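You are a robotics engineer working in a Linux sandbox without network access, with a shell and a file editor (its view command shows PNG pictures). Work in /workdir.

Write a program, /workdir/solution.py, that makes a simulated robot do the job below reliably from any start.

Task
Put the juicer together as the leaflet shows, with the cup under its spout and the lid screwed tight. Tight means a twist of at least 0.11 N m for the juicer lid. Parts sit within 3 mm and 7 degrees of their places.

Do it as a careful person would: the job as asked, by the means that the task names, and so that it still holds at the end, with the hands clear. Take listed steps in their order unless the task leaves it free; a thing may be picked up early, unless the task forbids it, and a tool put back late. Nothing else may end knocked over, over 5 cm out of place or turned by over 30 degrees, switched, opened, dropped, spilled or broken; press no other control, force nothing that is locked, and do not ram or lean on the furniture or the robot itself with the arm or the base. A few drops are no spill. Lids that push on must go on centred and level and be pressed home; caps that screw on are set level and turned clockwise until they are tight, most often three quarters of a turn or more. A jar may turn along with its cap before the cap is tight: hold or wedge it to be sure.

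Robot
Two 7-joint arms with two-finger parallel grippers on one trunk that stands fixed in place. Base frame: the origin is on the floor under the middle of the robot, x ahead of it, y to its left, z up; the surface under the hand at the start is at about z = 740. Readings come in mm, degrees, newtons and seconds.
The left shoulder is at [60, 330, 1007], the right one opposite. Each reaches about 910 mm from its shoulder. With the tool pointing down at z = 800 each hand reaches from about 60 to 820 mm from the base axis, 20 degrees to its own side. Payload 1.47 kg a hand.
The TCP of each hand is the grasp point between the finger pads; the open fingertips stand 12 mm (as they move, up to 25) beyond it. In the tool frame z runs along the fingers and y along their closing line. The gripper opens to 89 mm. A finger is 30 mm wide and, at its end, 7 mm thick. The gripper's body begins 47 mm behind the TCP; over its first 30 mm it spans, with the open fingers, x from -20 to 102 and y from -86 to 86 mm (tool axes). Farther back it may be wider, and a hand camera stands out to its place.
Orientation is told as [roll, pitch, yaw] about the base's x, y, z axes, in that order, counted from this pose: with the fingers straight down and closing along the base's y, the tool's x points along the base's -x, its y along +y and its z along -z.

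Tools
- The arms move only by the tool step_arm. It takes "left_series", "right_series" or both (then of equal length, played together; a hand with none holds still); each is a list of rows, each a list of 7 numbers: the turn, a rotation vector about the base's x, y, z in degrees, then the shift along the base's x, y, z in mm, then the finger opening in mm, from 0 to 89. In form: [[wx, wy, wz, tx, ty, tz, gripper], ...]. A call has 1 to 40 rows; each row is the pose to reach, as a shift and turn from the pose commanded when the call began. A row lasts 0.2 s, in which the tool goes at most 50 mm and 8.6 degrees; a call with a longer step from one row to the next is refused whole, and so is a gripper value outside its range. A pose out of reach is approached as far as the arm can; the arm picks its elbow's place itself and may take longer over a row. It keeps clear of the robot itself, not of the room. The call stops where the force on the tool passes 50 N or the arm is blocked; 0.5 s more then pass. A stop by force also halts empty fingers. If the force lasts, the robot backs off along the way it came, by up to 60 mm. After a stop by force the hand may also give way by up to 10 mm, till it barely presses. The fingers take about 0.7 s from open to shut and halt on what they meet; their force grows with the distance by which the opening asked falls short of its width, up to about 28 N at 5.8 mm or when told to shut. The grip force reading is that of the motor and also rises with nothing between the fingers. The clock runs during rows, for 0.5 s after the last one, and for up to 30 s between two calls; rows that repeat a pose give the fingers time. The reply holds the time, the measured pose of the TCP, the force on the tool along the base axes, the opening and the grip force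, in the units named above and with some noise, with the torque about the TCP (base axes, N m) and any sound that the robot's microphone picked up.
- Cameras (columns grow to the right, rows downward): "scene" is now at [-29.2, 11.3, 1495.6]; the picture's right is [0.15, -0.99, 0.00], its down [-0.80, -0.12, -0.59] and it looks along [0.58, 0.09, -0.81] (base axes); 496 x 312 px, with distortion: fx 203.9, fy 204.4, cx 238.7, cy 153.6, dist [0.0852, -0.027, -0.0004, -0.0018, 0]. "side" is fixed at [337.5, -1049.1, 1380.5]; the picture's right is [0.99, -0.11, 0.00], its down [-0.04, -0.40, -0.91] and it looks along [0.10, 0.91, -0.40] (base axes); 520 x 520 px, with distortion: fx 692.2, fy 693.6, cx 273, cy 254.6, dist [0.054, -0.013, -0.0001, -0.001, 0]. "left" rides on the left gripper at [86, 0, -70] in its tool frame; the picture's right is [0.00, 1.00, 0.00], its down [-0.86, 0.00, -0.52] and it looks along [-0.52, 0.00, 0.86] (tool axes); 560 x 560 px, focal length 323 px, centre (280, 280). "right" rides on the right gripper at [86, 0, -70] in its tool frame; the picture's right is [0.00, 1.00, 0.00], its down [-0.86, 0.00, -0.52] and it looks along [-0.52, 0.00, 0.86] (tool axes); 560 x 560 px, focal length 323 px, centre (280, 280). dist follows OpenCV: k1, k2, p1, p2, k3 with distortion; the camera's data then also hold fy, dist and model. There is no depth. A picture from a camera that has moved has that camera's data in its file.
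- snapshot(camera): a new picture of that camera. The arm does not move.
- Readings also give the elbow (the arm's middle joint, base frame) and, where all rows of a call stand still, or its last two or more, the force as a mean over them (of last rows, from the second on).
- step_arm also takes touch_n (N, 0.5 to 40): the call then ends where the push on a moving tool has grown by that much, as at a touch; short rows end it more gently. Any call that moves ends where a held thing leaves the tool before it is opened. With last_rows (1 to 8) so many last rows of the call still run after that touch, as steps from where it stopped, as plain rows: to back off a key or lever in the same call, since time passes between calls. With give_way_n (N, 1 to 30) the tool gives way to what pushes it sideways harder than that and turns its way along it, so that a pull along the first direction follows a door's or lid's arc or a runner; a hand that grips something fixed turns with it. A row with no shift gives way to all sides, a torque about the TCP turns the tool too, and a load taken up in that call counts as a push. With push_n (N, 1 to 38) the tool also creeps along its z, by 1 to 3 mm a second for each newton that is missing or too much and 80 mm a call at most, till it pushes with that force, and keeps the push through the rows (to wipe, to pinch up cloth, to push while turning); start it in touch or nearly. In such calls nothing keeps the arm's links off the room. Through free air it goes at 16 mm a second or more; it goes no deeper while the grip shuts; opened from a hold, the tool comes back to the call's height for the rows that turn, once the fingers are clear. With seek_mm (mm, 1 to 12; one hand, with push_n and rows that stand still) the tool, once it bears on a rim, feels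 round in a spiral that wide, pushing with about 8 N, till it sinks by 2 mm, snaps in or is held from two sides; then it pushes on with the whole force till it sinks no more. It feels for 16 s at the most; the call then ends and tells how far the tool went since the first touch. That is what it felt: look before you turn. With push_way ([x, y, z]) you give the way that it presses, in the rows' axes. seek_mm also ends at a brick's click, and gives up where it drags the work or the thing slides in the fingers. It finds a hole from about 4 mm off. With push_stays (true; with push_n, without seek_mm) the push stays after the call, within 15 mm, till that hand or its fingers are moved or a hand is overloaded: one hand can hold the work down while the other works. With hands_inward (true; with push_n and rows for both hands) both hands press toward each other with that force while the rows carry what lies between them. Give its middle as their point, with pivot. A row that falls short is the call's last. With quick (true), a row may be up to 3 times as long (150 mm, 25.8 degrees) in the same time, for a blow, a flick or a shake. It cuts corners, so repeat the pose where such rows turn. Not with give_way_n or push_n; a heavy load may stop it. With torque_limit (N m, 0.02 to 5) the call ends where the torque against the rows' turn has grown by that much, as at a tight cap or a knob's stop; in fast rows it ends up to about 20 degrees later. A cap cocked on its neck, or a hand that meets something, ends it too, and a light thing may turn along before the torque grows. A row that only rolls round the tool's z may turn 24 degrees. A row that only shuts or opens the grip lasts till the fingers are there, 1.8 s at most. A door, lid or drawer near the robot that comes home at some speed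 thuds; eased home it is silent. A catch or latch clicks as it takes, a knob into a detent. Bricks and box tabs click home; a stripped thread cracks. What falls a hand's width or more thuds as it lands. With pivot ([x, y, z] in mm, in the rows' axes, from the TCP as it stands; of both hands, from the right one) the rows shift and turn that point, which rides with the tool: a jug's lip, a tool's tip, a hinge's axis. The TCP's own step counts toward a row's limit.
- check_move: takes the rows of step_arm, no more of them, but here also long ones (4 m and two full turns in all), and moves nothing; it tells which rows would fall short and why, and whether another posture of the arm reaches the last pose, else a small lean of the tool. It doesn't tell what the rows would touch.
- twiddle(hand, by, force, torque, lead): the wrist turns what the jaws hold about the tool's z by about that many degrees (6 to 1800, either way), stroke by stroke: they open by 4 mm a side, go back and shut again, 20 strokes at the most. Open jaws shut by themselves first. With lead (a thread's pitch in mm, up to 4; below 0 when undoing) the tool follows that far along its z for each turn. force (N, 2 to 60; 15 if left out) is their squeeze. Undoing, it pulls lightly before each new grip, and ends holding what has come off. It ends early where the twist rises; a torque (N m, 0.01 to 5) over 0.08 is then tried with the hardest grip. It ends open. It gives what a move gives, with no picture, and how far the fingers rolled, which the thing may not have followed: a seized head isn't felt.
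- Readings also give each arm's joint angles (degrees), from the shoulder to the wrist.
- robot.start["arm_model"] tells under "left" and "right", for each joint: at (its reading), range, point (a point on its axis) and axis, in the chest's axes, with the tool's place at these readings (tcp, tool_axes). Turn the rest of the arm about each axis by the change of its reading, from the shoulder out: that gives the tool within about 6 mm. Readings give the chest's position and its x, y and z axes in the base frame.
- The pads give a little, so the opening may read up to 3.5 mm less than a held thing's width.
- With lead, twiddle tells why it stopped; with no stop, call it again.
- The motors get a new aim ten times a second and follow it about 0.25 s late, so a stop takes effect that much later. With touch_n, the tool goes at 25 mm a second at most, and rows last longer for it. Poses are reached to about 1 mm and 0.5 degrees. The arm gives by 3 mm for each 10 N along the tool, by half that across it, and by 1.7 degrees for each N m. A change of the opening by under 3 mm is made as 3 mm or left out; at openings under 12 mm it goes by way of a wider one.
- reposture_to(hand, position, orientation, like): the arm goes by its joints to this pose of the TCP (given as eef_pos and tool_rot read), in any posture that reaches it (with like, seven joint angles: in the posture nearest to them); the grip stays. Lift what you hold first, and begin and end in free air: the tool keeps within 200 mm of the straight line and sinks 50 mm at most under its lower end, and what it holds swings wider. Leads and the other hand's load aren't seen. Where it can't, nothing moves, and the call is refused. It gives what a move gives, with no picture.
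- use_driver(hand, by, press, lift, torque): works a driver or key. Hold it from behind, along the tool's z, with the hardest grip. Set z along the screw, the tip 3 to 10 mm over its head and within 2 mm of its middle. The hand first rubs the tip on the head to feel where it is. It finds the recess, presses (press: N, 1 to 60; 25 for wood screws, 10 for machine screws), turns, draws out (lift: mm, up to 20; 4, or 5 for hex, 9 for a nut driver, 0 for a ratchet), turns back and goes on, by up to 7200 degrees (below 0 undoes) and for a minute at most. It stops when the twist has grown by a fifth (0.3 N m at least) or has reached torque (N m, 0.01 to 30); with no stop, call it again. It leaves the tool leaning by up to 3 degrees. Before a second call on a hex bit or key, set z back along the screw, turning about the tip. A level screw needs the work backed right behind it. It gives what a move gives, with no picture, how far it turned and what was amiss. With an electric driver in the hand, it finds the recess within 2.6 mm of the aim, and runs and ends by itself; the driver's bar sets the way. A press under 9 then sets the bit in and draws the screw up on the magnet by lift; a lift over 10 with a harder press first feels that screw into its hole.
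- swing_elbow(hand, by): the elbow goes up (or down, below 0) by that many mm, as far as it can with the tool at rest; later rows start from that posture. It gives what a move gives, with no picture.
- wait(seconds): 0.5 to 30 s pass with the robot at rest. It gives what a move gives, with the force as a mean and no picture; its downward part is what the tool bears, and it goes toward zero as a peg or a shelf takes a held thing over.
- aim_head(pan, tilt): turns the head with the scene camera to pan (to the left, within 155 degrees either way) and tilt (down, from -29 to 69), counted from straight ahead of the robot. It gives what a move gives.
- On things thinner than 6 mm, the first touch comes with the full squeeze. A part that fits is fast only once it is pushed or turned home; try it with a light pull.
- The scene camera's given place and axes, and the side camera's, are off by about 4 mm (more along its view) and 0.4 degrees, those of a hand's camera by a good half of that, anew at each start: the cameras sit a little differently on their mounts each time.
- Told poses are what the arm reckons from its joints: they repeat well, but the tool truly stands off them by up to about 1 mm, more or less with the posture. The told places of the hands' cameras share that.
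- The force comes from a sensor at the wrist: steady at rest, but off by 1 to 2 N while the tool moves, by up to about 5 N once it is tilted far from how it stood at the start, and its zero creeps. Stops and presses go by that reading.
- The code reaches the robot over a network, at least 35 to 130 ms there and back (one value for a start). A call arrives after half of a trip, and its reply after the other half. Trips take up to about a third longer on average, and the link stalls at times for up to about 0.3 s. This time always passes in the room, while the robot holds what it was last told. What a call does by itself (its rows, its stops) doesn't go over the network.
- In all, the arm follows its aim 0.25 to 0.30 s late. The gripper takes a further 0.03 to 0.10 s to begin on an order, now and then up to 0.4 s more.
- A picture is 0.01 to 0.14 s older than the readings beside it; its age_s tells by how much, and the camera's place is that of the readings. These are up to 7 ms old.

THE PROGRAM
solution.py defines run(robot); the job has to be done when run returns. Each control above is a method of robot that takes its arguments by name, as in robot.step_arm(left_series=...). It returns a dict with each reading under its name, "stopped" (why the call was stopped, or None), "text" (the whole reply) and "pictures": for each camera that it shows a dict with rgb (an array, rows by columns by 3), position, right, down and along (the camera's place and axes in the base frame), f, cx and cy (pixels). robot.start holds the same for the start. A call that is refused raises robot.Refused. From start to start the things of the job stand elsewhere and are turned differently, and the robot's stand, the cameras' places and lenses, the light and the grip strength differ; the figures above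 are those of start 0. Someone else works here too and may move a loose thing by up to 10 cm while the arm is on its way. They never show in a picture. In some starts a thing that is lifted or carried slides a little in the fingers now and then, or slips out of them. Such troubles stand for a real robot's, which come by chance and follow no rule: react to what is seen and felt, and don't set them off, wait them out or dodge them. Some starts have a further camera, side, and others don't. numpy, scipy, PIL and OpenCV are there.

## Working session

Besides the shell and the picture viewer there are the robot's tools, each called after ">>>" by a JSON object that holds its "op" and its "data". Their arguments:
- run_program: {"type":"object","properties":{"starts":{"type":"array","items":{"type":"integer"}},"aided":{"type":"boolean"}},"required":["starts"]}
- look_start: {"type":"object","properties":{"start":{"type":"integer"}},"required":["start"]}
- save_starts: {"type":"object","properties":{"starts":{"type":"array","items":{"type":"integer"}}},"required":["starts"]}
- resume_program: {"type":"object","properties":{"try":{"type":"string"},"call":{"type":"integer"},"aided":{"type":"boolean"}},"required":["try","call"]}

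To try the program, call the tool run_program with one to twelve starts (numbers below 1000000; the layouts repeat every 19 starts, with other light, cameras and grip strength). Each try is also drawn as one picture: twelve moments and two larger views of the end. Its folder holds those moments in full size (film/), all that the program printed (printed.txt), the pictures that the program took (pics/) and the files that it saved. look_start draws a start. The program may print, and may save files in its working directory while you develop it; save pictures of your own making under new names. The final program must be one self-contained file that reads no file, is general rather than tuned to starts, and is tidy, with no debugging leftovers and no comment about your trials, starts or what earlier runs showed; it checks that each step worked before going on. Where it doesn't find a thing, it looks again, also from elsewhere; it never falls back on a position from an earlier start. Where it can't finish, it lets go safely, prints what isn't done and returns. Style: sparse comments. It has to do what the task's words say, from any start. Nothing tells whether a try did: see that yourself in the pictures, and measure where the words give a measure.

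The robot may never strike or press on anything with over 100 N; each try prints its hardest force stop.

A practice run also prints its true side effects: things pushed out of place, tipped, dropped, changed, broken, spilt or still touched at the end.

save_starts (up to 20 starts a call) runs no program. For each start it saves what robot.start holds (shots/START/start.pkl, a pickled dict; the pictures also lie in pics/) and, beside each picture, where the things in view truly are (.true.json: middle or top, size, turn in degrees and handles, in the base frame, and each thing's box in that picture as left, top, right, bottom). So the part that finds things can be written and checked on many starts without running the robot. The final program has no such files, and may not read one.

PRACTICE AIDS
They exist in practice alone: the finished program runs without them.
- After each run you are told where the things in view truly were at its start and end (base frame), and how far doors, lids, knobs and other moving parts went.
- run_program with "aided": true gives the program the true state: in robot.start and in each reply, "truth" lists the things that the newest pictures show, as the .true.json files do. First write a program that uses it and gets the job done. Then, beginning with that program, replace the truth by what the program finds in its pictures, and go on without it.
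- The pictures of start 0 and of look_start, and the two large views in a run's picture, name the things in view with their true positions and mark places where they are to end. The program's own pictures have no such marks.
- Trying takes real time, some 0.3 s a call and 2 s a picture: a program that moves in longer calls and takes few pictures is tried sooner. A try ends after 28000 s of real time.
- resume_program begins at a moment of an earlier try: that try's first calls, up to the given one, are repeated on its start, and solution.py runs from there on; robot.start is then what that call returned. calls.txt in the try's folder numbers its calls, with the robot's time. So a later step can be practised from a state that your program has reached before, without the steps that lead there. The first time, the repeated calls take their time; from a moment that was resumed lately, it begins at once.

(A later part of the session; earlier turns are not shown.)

>>> {"op": "run_program", "data": {"starts": [8,9,10,11,12,13,14,15,16,17,18], "aided": true}}

```text
start 8: the program ran to its end; ended at 382 s after 232 calls; force stops 0; side effects: none; picture: runs/022_start8/film.png
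truly, at the start (base frame, mm): juicer motor middle [466.0, 78.0, 816.0], turned 87.0 degrees; juice cup middle [632.0, 123.0, 782.0], turned -96.0 degrees; juicer bowl middle [591.0, 446.0, 782.0], turned 14.0 degrees; wiper cage middle [674.0, 246.0, 768.0], turned -97.0 degrees; juicer sieve middle [683.0, -116.0, 774.0], turned 78.0 degrees; juicer auger middle [419.0, 335.0, 778.0], turned 42.0 degrees; food pusher middle [521.0, -196.0, 786.0], turned 3.0 degrees; juicer lid middle [378.0, -216.0, 783.0], turned 142.0 degrees
truly, at the end (base frame, mm): juicer motor middle [466.0, 78.0, 816.0], turned 87.0 degrees; juice cup middle [470.0, 147.0, 794.0], turned -99.0 degrees; juicer bowl middle [466.0, 61.0, 902.0], turned 86.0 degrees; wiper cage middle [465.0, 37.0, 893.0], turned -120.0 degrees; juicer sieve middle [464.0, 37.0, 899.0], turned 94.0 degrees; juicer auger middle [464.0, 37.0, 907.0], turned 9.0 degrees; food pusher middle [464.0, 38.0, 1001.0], turned 30.0 degrees; juicer lid middle [464.0, 37.0, 977.0], turned -112.0 degrees; carrying handle middle [395.0, 685.0, 830.0], turned -90.0 degrees; lolly stick middle [445.0, 685.0, 809.0], turned -90.0 degrees; lolly stick middle [505.0, 685.0, 809.0], turned -90.0 degrees; lolly stick middle [565.0, 685.0, 809.0], turned -90.0 degrees
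Setback: the bowl slipped out of the fingers.
Setback: the lid slipped out of the fingers.
The juicer is assembled and its lid is tight.
real 247 cpu 15

start 9: the program ran to its end; ended at 376 s after 224 calls; force stops 0; side effects: none; picture: runs/022_start9/film.png
truly, at the start (base frame, mm): juicer motor middle [477.0, -91.0, 816.0], turned -4.0 degrees; juice cup middle [533.0, -436.0, 782.0], turned 11.0 degrees; juicer bowl middle [524.0, 221.0, 782.0], turned 46.0 degrees; wiper cage middle [289.0, 12.0, 768.0], turned -95.0 degrees; juicer sieve middle [562.0, -312.0, 774.0], turned 107.0 degrees; juicer auger middle [302.0, 328.0, 778.0], turned -5.0 degrees; food pusher middle [304.0, -418.0, 786.0], turned 129.0 degrees; juicer lid middle [340.0, -290.0, 783.0], turned 85.0 degrees
truly, at the end (base frame, mm): juicer motor middle [477.0, -92.0, 816.0], turned -4.0 degrees; juice cup middle [546.0, -97.0, 794.0], turned 68.0 degrees; juicer bowl middle [461.0, -90.0, 902.0], turned -5.0 degrees; wiper cage middle [437.0, -87.0, 893.0], turned -90.0 degrees; juicer sieve middle [437.0, -88.0, 899.0], turned 132.0 degrees; juicer auger middle [437.0, -88.0, 907.0], turned -58.0 degrees; food pusher middle [437.0, -87.0, 1001.0], turned 165.0 degrees; juicer lid middle [437.0, -88.0, 977.0], turned -161.0 degrees; carrying handle middle [295.0, 535.0, 830.0], turned -90.0 degrees; lolly stick middle [345.0, 535.0, 809.0], turned -90.0 degrees; lolly stick middle [405.0, 535.0, 809.0], turned -90.0 degrees; lolly stick middle [465.0, 535.0, 809.0], turned -90.0 degrees; lolly stick middle [525.0, 535.0, 809.0], turned -90.0 degrees; stick holder middle [420.0, 535.0, 780.0], turned -90.0 degrees
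Setback: the auger slipped out of the fingers.
The juicer is assembled and its lid is tight.
real 243 cpu 14

start 10: the program ran to its end; ended at 346 s after 198 calls; force stops 0; side effects: none; picture: runs/022_start10/film.png
truly, at the start (base frame, mm): juicer motor middle [604.0, 83.0, 816.0], turned -112.0 degrees; juice cup middle [617.0, -264.0, 782.0], turned -42.0 degrees; juicer bowl middle [653.0, 359.0, 782.0], turned 138.0 degrees; wiper cage middle [432.0, 214.0, 768.0], turned -92.0 degrees; juicer sieve middle [583.0, -121.0, 774.0], turned -175.0 degrees; juicer auger middle [491.0, 359.0, 778.0], turned -139.0 degrees; food pusher middle [480.0, -159.0, 786.0], turned -88.0 degrees; juicer lid middle [407.0, -46.0, 783.0], turned -174.0 degrees
truly, at the end (base frame, mm): juicer motor middle [603.0, 83.0, 816.0], turned -113.0 degrees; juice cup middle [576.0, 19.0, 794.0], turned -44.0 degrees; juicer bowl middle [610.0, 98.0, 902.0], turned -114.0 degrees; wiper cage middle [620.0, 119.0, 893.0], turned -96.0 degrees; juicer sieve middle [620.0, 120.0, 899.0], turned -149.0 degrees; juicer auger middle [620.0, 121.0, 907.0], turned -143.0 degrees; food pusher middle [620.0, 119.0, 1001.0], turned -60.0 degrees; juicer lid middle [620.0, 120.0, 977.0], turned -58.0 degrees; carrying handle middle [395.0, 685.0, 830.0], turned -90.0 degrees; lolly stick middle [445.0, 685.0, 809.0], turned -90.0 degrees; lolly stick middle [505.0, 685.0, 809.0], turned -90.0 degrees; lolly stick middle [565.0, 685.0, 809.0], turned -90.0 degrees
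The juicer is assembled and its lid is tight.
real 225 cpu 14

start 11: the program ran to its end; ended at 412 s after 237 calls; force stops 0; side effects: none; picture: runs/022_start11/film.png
truly, at the start (base frame, mm): juicer motor middle [597.0, -76.0, 816.0], turned -129.0 degrees; juice cup middle [647.0, -416.0, 782.0], turned -9.0 degrees; juicer bowl middle [515.0, 160.0, 782.0], turned -169.0 degrees; wiper cage middle [401.0, 2.0, 768.0], turned 85.0 degrees; juicer sieve middle [654.0, -294.0, 774.0], turned -116.0 degrees; juicer auger middle [440.0, 335.0, 778.0], turned -45.0 degrees; food pusher middle [534.0, -395.0, 786.0], turned -105.0 degrees; juicer lid middle [382.0, -160.0, 783.0], turned -4.0 degrees
truly, at the end (base frame, mm): juicer motor middle [597.0, -76.0, 816.0], turned -129.0 degrees; juice cup middle [553.0, -129.0, 794.0], turned -6.0 degrees; juicer bowl middle [608.0, -64.0, 902.0], turned -129.0 degrees; wiper cage middle [623.0, -46.0, 893.0], turned 76.0 degrees; juicer sieve middle [623.0, -45.0, 899.0], turned -107.0 degrees; juicer auger middle [623.0, -45.0, 907.0], turned -105.0 degrees; food pusher middle [623.0, -46.0, 1001.0], turned -116.0 degrees; juicer lid middle [623.0, -45.0, 977.0], turned 82.0 degrees; carrying handle middle [395.0, 535.0, 830.0], turned -90.0 degrees; lolly stick middle [445.0, 535.0, 809.0], turned -90.0 degrees; lolly stick middle [505.0, 535.0, 809.0], turned -90.0 degrees; lolly stick middle [565.0, 535.0, 809.0], turned -90.0 degrees; stick holder middle [520.0, 535.0, 780.0], turned -90.0 degrees; lolly stick middle [625.0, 535.0, 809.0], turned -90.0 degrees
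Setback: the lid slipped out of the fingers.
The juicer is assembled and its lid is tight.
real 257 cpu 14

start 12: the program ran to its end; ended at 416 s after 241 calls; force stops 0; side effects: none; picture: runs/022_start12/film.png
truly, at the start (base frame, mm): juicer motor middle [613.0, 71.0, 816.0], turned -90.0 degrees; juice cup middle [476.0, -7.0, 782.0], turned -1.0 degrees; juicer bowl middle [570.0, 315.0, 782.0], turned -136.0 degrees; wiper cage middle [373.0, 378.0, 768.0], turned -55.0 degrees; juicer sieve middle [603.0, -131.0, 774.0], turned 58.0 degrees; juicer auger middle [344.0, 95.0, 778.0], turned 178.0 degrees; food pusher middle [436.0, 170.0, 786.0], turned -10.0 degrees; juicer lid middle [422.0, -157.0, 783.0], turned -88.0 degrees
truly, at the end (base frame, mm): juicer motor middle [613.0, 71.0, 816.0], turned -90.0 degrees; juice cup middle [613.0, 3.0, 794.0], turned 0.0 degrees; juicer bowl middle [612.0, 88.0, 902.0], turned -91.0 degrees; wiper cage middle [613.0, 112.0, 893.0], turned -86.0 degrees; juicer sieve middle [613.0, 112.0, 899.0], turned 97.0 degrees; juicer auger middle [613.0, 112.0, 907.0], turned -163.0 degrees; food pusher middle [612.0, 111.0, 1001.0], turned -10.0 degrees; juicer lid middle [613.0, 112.0, 977.0], turned 31.0 degrees; carrying handle middle [345.0, 685.0, 830.0], turned -90.0 degrees; lolly stick middle [395.0, 685.0, 809.0], turned -90.0 degrees; lolly stick middle [455.0, 685.0, 809.0], turned -90.0 degrees; lolly stick middle [515.0, 685.0, 809.0], turned -90.0 degrees; lolly stick middle [575.0, 685.0, 809.0], turned -90.0 degrees; stick holder middle [470.0, 685.0, 780.0], turned -90.0 degrees; napkin middle [467.0, -691.0, 757.0], its own corners [[493.0, -604.0, 741.0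], [493.0, -728.0, 756.0], [501.0, -843.0, 741.0], [374.0, -628.0, 741.0]], 35% lying open
The juicer is assembled and its lid is tight.
real 282 cpu 25

start 13: the program ran to its end; ended at 375 s after 225 calls; force stops 0; side effects: none; picture: runs/022_start13/film.png
truly, at the start (base frame, mm): juicer motor middle [501.0, -38.0, 816.0], turned -167.0 degrees; juice cup middle [602.0, -413.0, 782.0], turned 34.0 degrees; juicer bowl middle [627.0, 241.0, 782.0], turned -171.0 degrees; wiper cage middle [407.0, 207.0, 768.0], turned 134.0 degrees; juicer sieve middle [572.0, -292.0, 774.0], turned -174.0 degrees; juicer auger middle [368.0, 346.0, 778.0], turned 100.0 degrees; food pusher middle [374.0, -343.0, 786.0], turned -133.0 degrees; juicer lid middle [370.0, -216.0, 783.0], turned -90.0 degrees
truly, at the end (base frame, mm): juicer motor middle [501.0, -38.0, 816.0], turned -167.0 degrees; juice cup middle [435.0, -54.0, 794.0], turned 87.0 degrees; juicer bowl middle [517.0, -34.0, 902.0], turned -170.0 degrees; wiper cage middle [541.0, -30.0, 893.0], turned 116.0 degrees; juicer sieve middle [540.0, -29.0, 899.0], turned -152.0 degrees; juicer auger middle [540.0, -29.0, 907.0], turned 69.0 degrees; food pusher middle [540.0, -30.0, 1001.0], turned -102.0 degrees; juicer lid middle [540.0, -29.0, 977.0], turned 21.0 degrees; carrying handle middle [345.0, 585.0, 830.0], turned -90.0 degrees; lolly stick middle [395.0, 585.0, 809.0], turned -90.0 degrees; lolly stick middle [455.0, 585.0, 809.0], turned -90.0 degrees; lolly stick middle [515.0, 585.0, 809.0], turned -90.0 degrees; stick holder middle [470.0, 585.0, 780.0], turned -90.0 degrees; lolly stick middle [575.0, 585.0, 809.0], turned -90.0 degrees
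Setback: the auger slipped out of the fingers.
Setback: the auger slipped out of the fingers.
The juicer is assembled and its lid is tight.
real 237 cpu 14

start 14: the program ran to its end; ended at 343 s after 205 calls; force stops 0; side effects: none; picture: runs/022_start14/film.png
truly, at the start (base frame, mm): juicer motor middle [504.0, 32.0, 816.0], turned 7.0 degrees; juice cup middle [552.0, -321.0, 782.0], turned 22.0 degrees; juicer bowl middle [508.0, 422.0, 782.0], turned 82.0 degrees; wiper cage middle [406.0, 232.0, 768.0], turned 170.0 degrees; juicer sieve middle [631.0, -168.0, 774.0], turned 15.0 degrees; juicer auger middle [671.0, 40.0, 778.0], turned -175.0 degrees; food pusher middle [440.0, -124.0, 786.0], turned -99.0 degrees; juicer lid middle [419.0, -265.0, 783.0], turned 4.0 degrees
truly, at the end (base frame, mm): juicer motor middle [504.0, 32.0, 816.0], turned 7.0 degrees; juice cup middle [573.0, 39.0, 794.0], turned 68.0 degrees; juicer bowl middle [487.0, 30.0, 902.0], turned 6.0 degrees; wiper cage middle [463.0, 27.0, 893.0], turned 156.0 degrees; juicer sieve middle [463.0, 27.0, 899.0], turned 40.0 degrees; juicer auger middle [463.0, 27.0, 907.0], turned 171.0 degrees; food pusher middle [463.0, 27.0, 1001.0], turned -82.0 degrees; juicer lid middle [463.0, 28.0, 977.0], turned 119.0 degrees; carrying handle middle [395.0, 635.0, 830.0], turned -90.0 degrees; lolly stick middle [445.0, 635.0, 809.0], turned -90.0 degrees; lolly stick middle [505.0, 635.0, 809.0], turned -90.0 degrees; lolly stick middle [565.0, 635.0, 809.0], turned -90.0 degrees; stick holder middle [520.0, 635.0, 780.0], turned -90.0 degrees
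The juicer is assembled and its lid is tight.
real 229 cpu 14

start 15: the program ran to its end; ended at 368 s after 215 calls; force stops 0; side effects: none; picture: runs/022_start15/film.png
truly, at the start (base frame, mm): juicer motor middle [491.0, 9.0, 816.0], turned 102.0 degrees; juice cup middle [563.0, -327.0, 782.0], turned 93.0 degrees; juicer bowl middle [489.0, 265.0, 782.0], turned 128.0 degrees; wiper cage middle [310.0, -22.0, 768.0], turned -161.0 degrees; juicer sieve middle [574.0, -196.0, 774.0], turned -82.0 degrees; juicer auger middle [273.0, 228.0, 778.0], turned -175.0 degrees; food pusher middle [458.0, -225.0, 786.0], turned -138.0 degrees; juicer lid middle [303.0, -251.0, 783.0], turned -4.0 degrees; juicer leaflet middle [779.0, -23.0, 873.0], turned -80.0 degrees
truly, at the end (base frame, mm): juicer motor middle [492.0, 9.0, 816.0], turned 102.0 degrees; juice cup middle [477.0, 77.0, 794.0], turned 94.0 degrees; juicer bowl middle [496.0, -7.0, 902.0], turned 101.0 degrees; wiper cage middle [500.0, -31.0, 893.0], turned -150.0 degrees; juicer sieve middle [500.0, -31.0, 899.0], turned -62.0 degrees; juicer auger middle [500.0, -31.0, 907.0], turned 176.0 degrees; food pusher middle [500.0, -30.0, 1001.0], turned -116.0 degrees; juicer lid middle [500.0, -31.0, 977.0], turned 86.0 degrees; carrying handle middle [295.0, 635.0, 830.0], turned -90.0 degrees; lolly stick middle [345.0, 635.0, 809.0], turned -90.0 degrees; lolly stick middle [405.0, 635.0, 809.0], turned -90.0 degrees; lolly stick middle [465.0, 635.0, 809.0], turned -90.0 degrees; lolly stick middle [525.0, 635.0, 809.0], turned -90.0 degrees; stick holder middle [420.0, 635.0, 780.0], turned -90.0 degrees
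The juicer is assembled and its lid is tight.
real 242 cpu 17

start 16: the program ran to its end; ended at 360 s after 209 calls; force stops 0; side effects: none; picture: runs/022_start16/film.png
truly, at the start (base frame, mm): juicer motor middle [565.0, 17.0, 816.0], turned 101.0 degrees; juice cup middle [475.0, -158.0, 782.0], turned 174.0 degrees; juicer bowl middle [606.0, 239.0, 782.0], turned -86.0 degrees; wiper cage middle [400.0, 315.0, 768.0], turned 88.0 degrees; juicer sieve middle [595.0, -265.0, 774.0], turned 163.0 degrees; juicer auger middle [415.0, 441.0, 778.0], turned 88.0 degrees; food pusher middle [332.0, -21.0, 786.0], turned -161.0 degrees; juicer lid middle [341.0, -168.0, 783.0], turned 10.0 degrees
truly, at the end (base frame, mm): juicer motor middle [566.0, 17.0, 816.0], turned 101.0 degrees; juice cup middle [553.0, 85.0, 794.0], turned 176.0 degrees; juicer bowl middle [569.0, 0.0, 902.0], turned 99.0 degrees; wiper cage middle [573.0, -23.0, 893.0], turned 88.0 degrees; juicer sieve middle [573.0, -24.0, 899.0], turned -167.0 degrees; juicer auger middle [573.0, -24.0, 907.0], turned 37.0 degrees; food pusher middle [572.0, -23.0, 1001.0], turned -140.0 degrees; juicer lid middle [573.0, -24.0, 977.0], turned 107.0 degrees; carrying handle middle [345.0, 635.0, 830.0], turned -90.0 degrees; lolly stick middle [395.0, 635.0, 809.0], turned -90.0 degrees; lolly stick middle [455.0, 635.0, 809.0], turned -90.0 degrees; lolly stick middle [515.0, 635.0, 809.0], turned -90.0 degrees; stick holder middle [470.0, 635.0, 780.0], turned -90.0 degrees; lolly stick middle [575.0, 635.0, 809.0], turned -90.0 degrees
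The juicer is assembled and its lid is tight.
real 225 cpu 14

start 17: the program ran to its end; ended at 503 s after 317 calls; force stops 0; side effects: none; picture: runs/022_start17/film.png
truly, at the start (base frame, mm): juicer motor middle [611.0, 140.0, 816.0], turned -71.0 degrees; juice cup middle [454.0, -103.0, 782.0], turned 91.0 degrees; juicer bowl middle [532.0, 529.0, 782.0], turned 117.0 degrees; wiper cage middle [398.0, 207.0, 768.0], turned -61.0 degrees; juicer sieve middle [577.0, -76.0, 774.0], turned 169.0 degrees; juicer auger middle [407.0, 366.0, 778.0], turned -128.0 degrees; food pusher middle [693.0, -199.0, 786.0], turned 11.0 degrees; juicer lid middle [398.0, 52.0, 783.0], turned 83.0 degrees
truly, at the end (base frame, mm): juicer motor middle [610.0, 140.0, 816.0], turned -71.0 degrees; juice cup middle [633.0, 75.0, 794.0], turned 120.0 degrees; juicer bowl middle [605.0, 155.0, 902.0], turned -72.0 degrees; wiper cage middle [598.0, 178.0, 893.0], turned -64.0 degrees; juicer sieve middle [597.0, 178.0, 899.0], turned -173.0 degrees; juicer auger middle [597.0, 178.0, 907.0], turned -150.0 degrees; food pusher middle [598.0, 177.0, 1001.0], turned 69.0 degrees; juicer lid middle [597.0, 178.0, 977.0], turned -170.0 degrees; carrying handle middle [395.0, 735.0, 830.0], turned -90.0 degrees; lolly stick middle [445.0, 735.0, 809.0], turned -90.0 degrees; lolly stick middle [505.0, 735.0, 809.0], turned -90.0 degrees; napkin middle [517.0, -642.0, 757.0], its own corners [[543.0, -554.0, 741.0], [543.0, -679.0, 756.0], [551.0, -793.0, 741.0], [424.0, -578.0, 741.0]], 35% lying open
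Setback: the bowl slipped out of the fingers.
The juicer is assembled and its lid is tight.
real 318 cpu 28

start 18: the program ran to its end; ended at 508 s after 320 calls; force stops 0; side effects: none; picture: runs/022_start18/film.png
truly, at the start (base frame, mm): juicer motor middle [344.0, 85.0, 816.0], turned 98.0 degrees; juice cup middle [601.0, -235.0, 782.0], turned 90.0 degrees; juicer bowl middle [534.0, 250.0, 782.0], turned 75.0 degrees; wiper cage middle [341.0, 298.0, 768.0], turned -81.0 degrees; juicer sieve middle [495.0, -84.0, 774.0], turned 2.0 degrees; juicer auger middle [349.0, 445.0, 778.0], turned -22.0 degrees; food pusher middle [496.0, -213.0, 786.0], turned 11.0 degrees; juicer lid middle [278.0, -182.0, 783.0], turned 168.0 degrees
truly, at the end (base frame, mm): juicer motor middle [344.0, 85.0, 816.0], turned 98.0 degrees; juice cup middle [335.0, 154.0, 794.0], turned 97.0 degrees; juicer bowl middle [347.0, 68.0, 902.0], turned 95.0 degrees; wiper cage middle [349.0, 44.0, 893.0], turned -85.0 degrees; juicer sieve middle [349.0, 44.0, 899.0], turned 10.0 degrees; juicer auger middle [349.0, 44.0, 907.0], turned -74.0 degrees; food pusher middle [349.0, 44.0, 1001.0], turned 59.0 degrees; juicer lid middle [349.0, 45.0, 977.0], turned -66.0 degrees; carrying handle middle [295.0, 685.0, 830.0], turned -90.0 degrees; lolly stick middle [345.0, 685.0, 809.0], turned -90.0 degrees; lolly stick middle [405.0, 685.0, 809.0], turned -90.0 degrees; lolly stick middle [465.0, 685.0, 809.0], turned -90.0 degrees; lolly stick middle [525.0, 685.0, 809.0], turned -90.0 degrees; stick holder middle [420.0, 685.0, 780.0], turned -90.0 degrees; napkin middle [417.0, -691.0, 757.0], its own corners [[443.0, -604.0, 741.0], [443.0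, -728.0, 756.0], [451.0, -843.0, 741.0], [324.0, -628.0, 741.0]], 35% lying open
Setback: the cup slipped out of the fingers.
Setback: the cup is not where it was.
Setback: the cup is not where it was.
The juicer is assembled and its lid is tight.
real 309 cpu 18
```

```bash
cd /workdir; for d in runs/022_start*; do echo "== $d"; grep -E "\*\*|!!|SET DOWN" $d/log.txt | grep -v "TRUTH MOVED wiper cage.*pick_cage" | cut -c1-200 | sed 's/stopped in row/row/; s/(.* hand): the held thing left the tool.*//'; done
```

```text
== runs/022_start10
== runs/022_start11
[136 224s] SET DOWN [420.   0.]
[182 307s]   ** CALL step_arm the lid slipped out of the fingers at [ 382.2 -158.8  858.3] row 5 
[182 307s]   !! TROUBLE in pick the lid slipped out of the fingers #35 sup 0.72/236
[183 309s]   ** TRUTH MOVED juicer lid [382.0, -160.0, 784.0] -4.0 -> [391.0, -160.0, 783.0] -7.0 tilt 0 during step_arm recover_lid right [ 382.5 -158.9  892.8]
== runs/022_start12
[131 215s] SET DOWN [440.   0.]
== runs/022_start13
[133 223s]   ** CALL step_arm the auger slipped out of the fingers at [369.5 345.  867.9] row 5 
[133 223s]   !! TROUBLE in pick the auger slipped out of the fingers #26 sup 0.76/101
[147 239s]   ** CALL step_arm the auger slipped out of the fingers at [369.  345.9 865.8] row 5 
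[147 239s]   !! TROUBLE in pick the auger slipped out of the fingers #29 sup 0.76/102
[148 241s]   ** TRUTH MOVED juicer auger [368.0, 346.0, 778.0] 102.0 -> [371.0, 344.0, 778.0] 106.0 tilt 0 during step_arm recover_auger left [368.8 346.  900.8]
== runs/022_start14
== runs/022_start15
[136 229s]   ** TRUTH MOVED juicer auger [273.0, 228.0, 778.0] -175.0 -> [284.0, 229.0, 778.0] -175.0 tilt 0 during step_arm pick_auger left [272.2 229.2 887. ]
[137 230s]   ** TRUTH MOVED juicer auger [284.0, 229.0, 778.0] -175.0 -> [327.0, 233.0, 778.0] -175.0 tilt 0 during wait pick_auger left [272.3 229.3 887.6]
== runs/022_start16
[156 262s]   ** TRUTH MOVED juicer lid [341.0, -168.0, 783.0] 10.0 -> [346.0, -231.0, 784.0] 8.0 tilt 0 during step_arm pick_lid right [ 340.5 -168.1  877.8]
[157 263s]   ** TRUTH MOVED juicer lid [346.0, -231.0, 784.0] 8.0 -> [346.0, -238.0, 783.0] 8.0 tilt 0 during wait pick_lid right [ 340.5 -168.   878.3]
== runs/022_start17
[136 204s]   ** CALL step_arm the bowl slipped out of the fingers at [490.4 500.7 871.5] row 5 
[136 204s]   !! TROUBLE in pick the bowl slipped out of the fingers #30 sup 0.63/318
[137 206s]   ** TRUTH MOVED juicer bowl [530.0, 529.0, 782.0] 117.0 -> [526.0, 523.0, 782.0] 124.0 tilt 0 during step_arm recover_bowl left [489.9 500.7 906.8]
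[277 429s] SET DOWN [420.  40.]
== runs/022_start18
[39 79s]   ** CALL step_arm the cup slipped out of the fingers at [334.3 153.7 871.4] row 7 
[39 79s]   !! TROUBLE in insert the cup slipped out of the fingers #7 sup 0.92/69
[40 81s]   ** TRUTH MOVED juice cup [335.0, 154.0, 864.0] 87.0 -> [335.0, 153.0, 794.0] 101.0 tilt 0 during step_arm recover_cup right [334.7 153.9 906.5]
[76 122s]   !! TROUBLE in pick the cup is not where it was #16 sup 0.33/162
[99 149s]   !! TROUBLE in pick the cup is not where it was #22 sup 0.37/162
== runs/022_start8
[63 106s]   ** CALL step_arm the bowl slipped out of the fingers at [ 579.7  387.1 1000.9] row 5 
[63 106s]   !! TROUBLE in attempt the bowl slipped out of the fingers #12 sup 0.57/249
[64 106s]   ** TRUTH MOVED juicer bowl [590.0, 445.0, 822.0] 15.0 -> [589.0, 444.0, 782.0] 15.0 tilt 0 during step_arm recover_bowl left [ 579.6  387.4 1002.9]
[175 270s]   ** CALL step_arm the lid slipped out of the fingers at [ 377.7 -215.3  858.4] row 5 
[175 270s]   !! TROUBLE in pick the lid slipped out of the fingers #35 sup 0.72/233
== runs/022_start9
[52 100s]   ** TRUTH MOVED juicer bowl [524.0, 221.0, 782.0] 46.0 -> [536.0, 235.0, 782.0] 46.0 tilt 0 during step_arm pick_bowl left [556.8 226.7 890.8]
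[53 101s]   ** TRUTH MOVED juicer bowl [536.0, 235.0, 782.0] 46.0 -> [566.0, 270.0, 782.0] 46.0 tilt 0 during wait pick_bowl left [556.8 226.8 891.1]
[145 232s]   ** CALL step_arm the auger slipped out of the fingers at [ 368.5  125.3 1060.5] row 8 
[145 232s]   !! TROUBLE in attempt the auger slipped out of the fingers #28 sup 0.74/67
[146 234s]   ** TRUTH MOVED juicer auger [302.0, 328.0, 1011.0] -5.0 -> [358.0, 179.0, 778.0] -44.0 tilt 0 during step_arm recover_auger left [ 368.4  125.2 1062.3]
```

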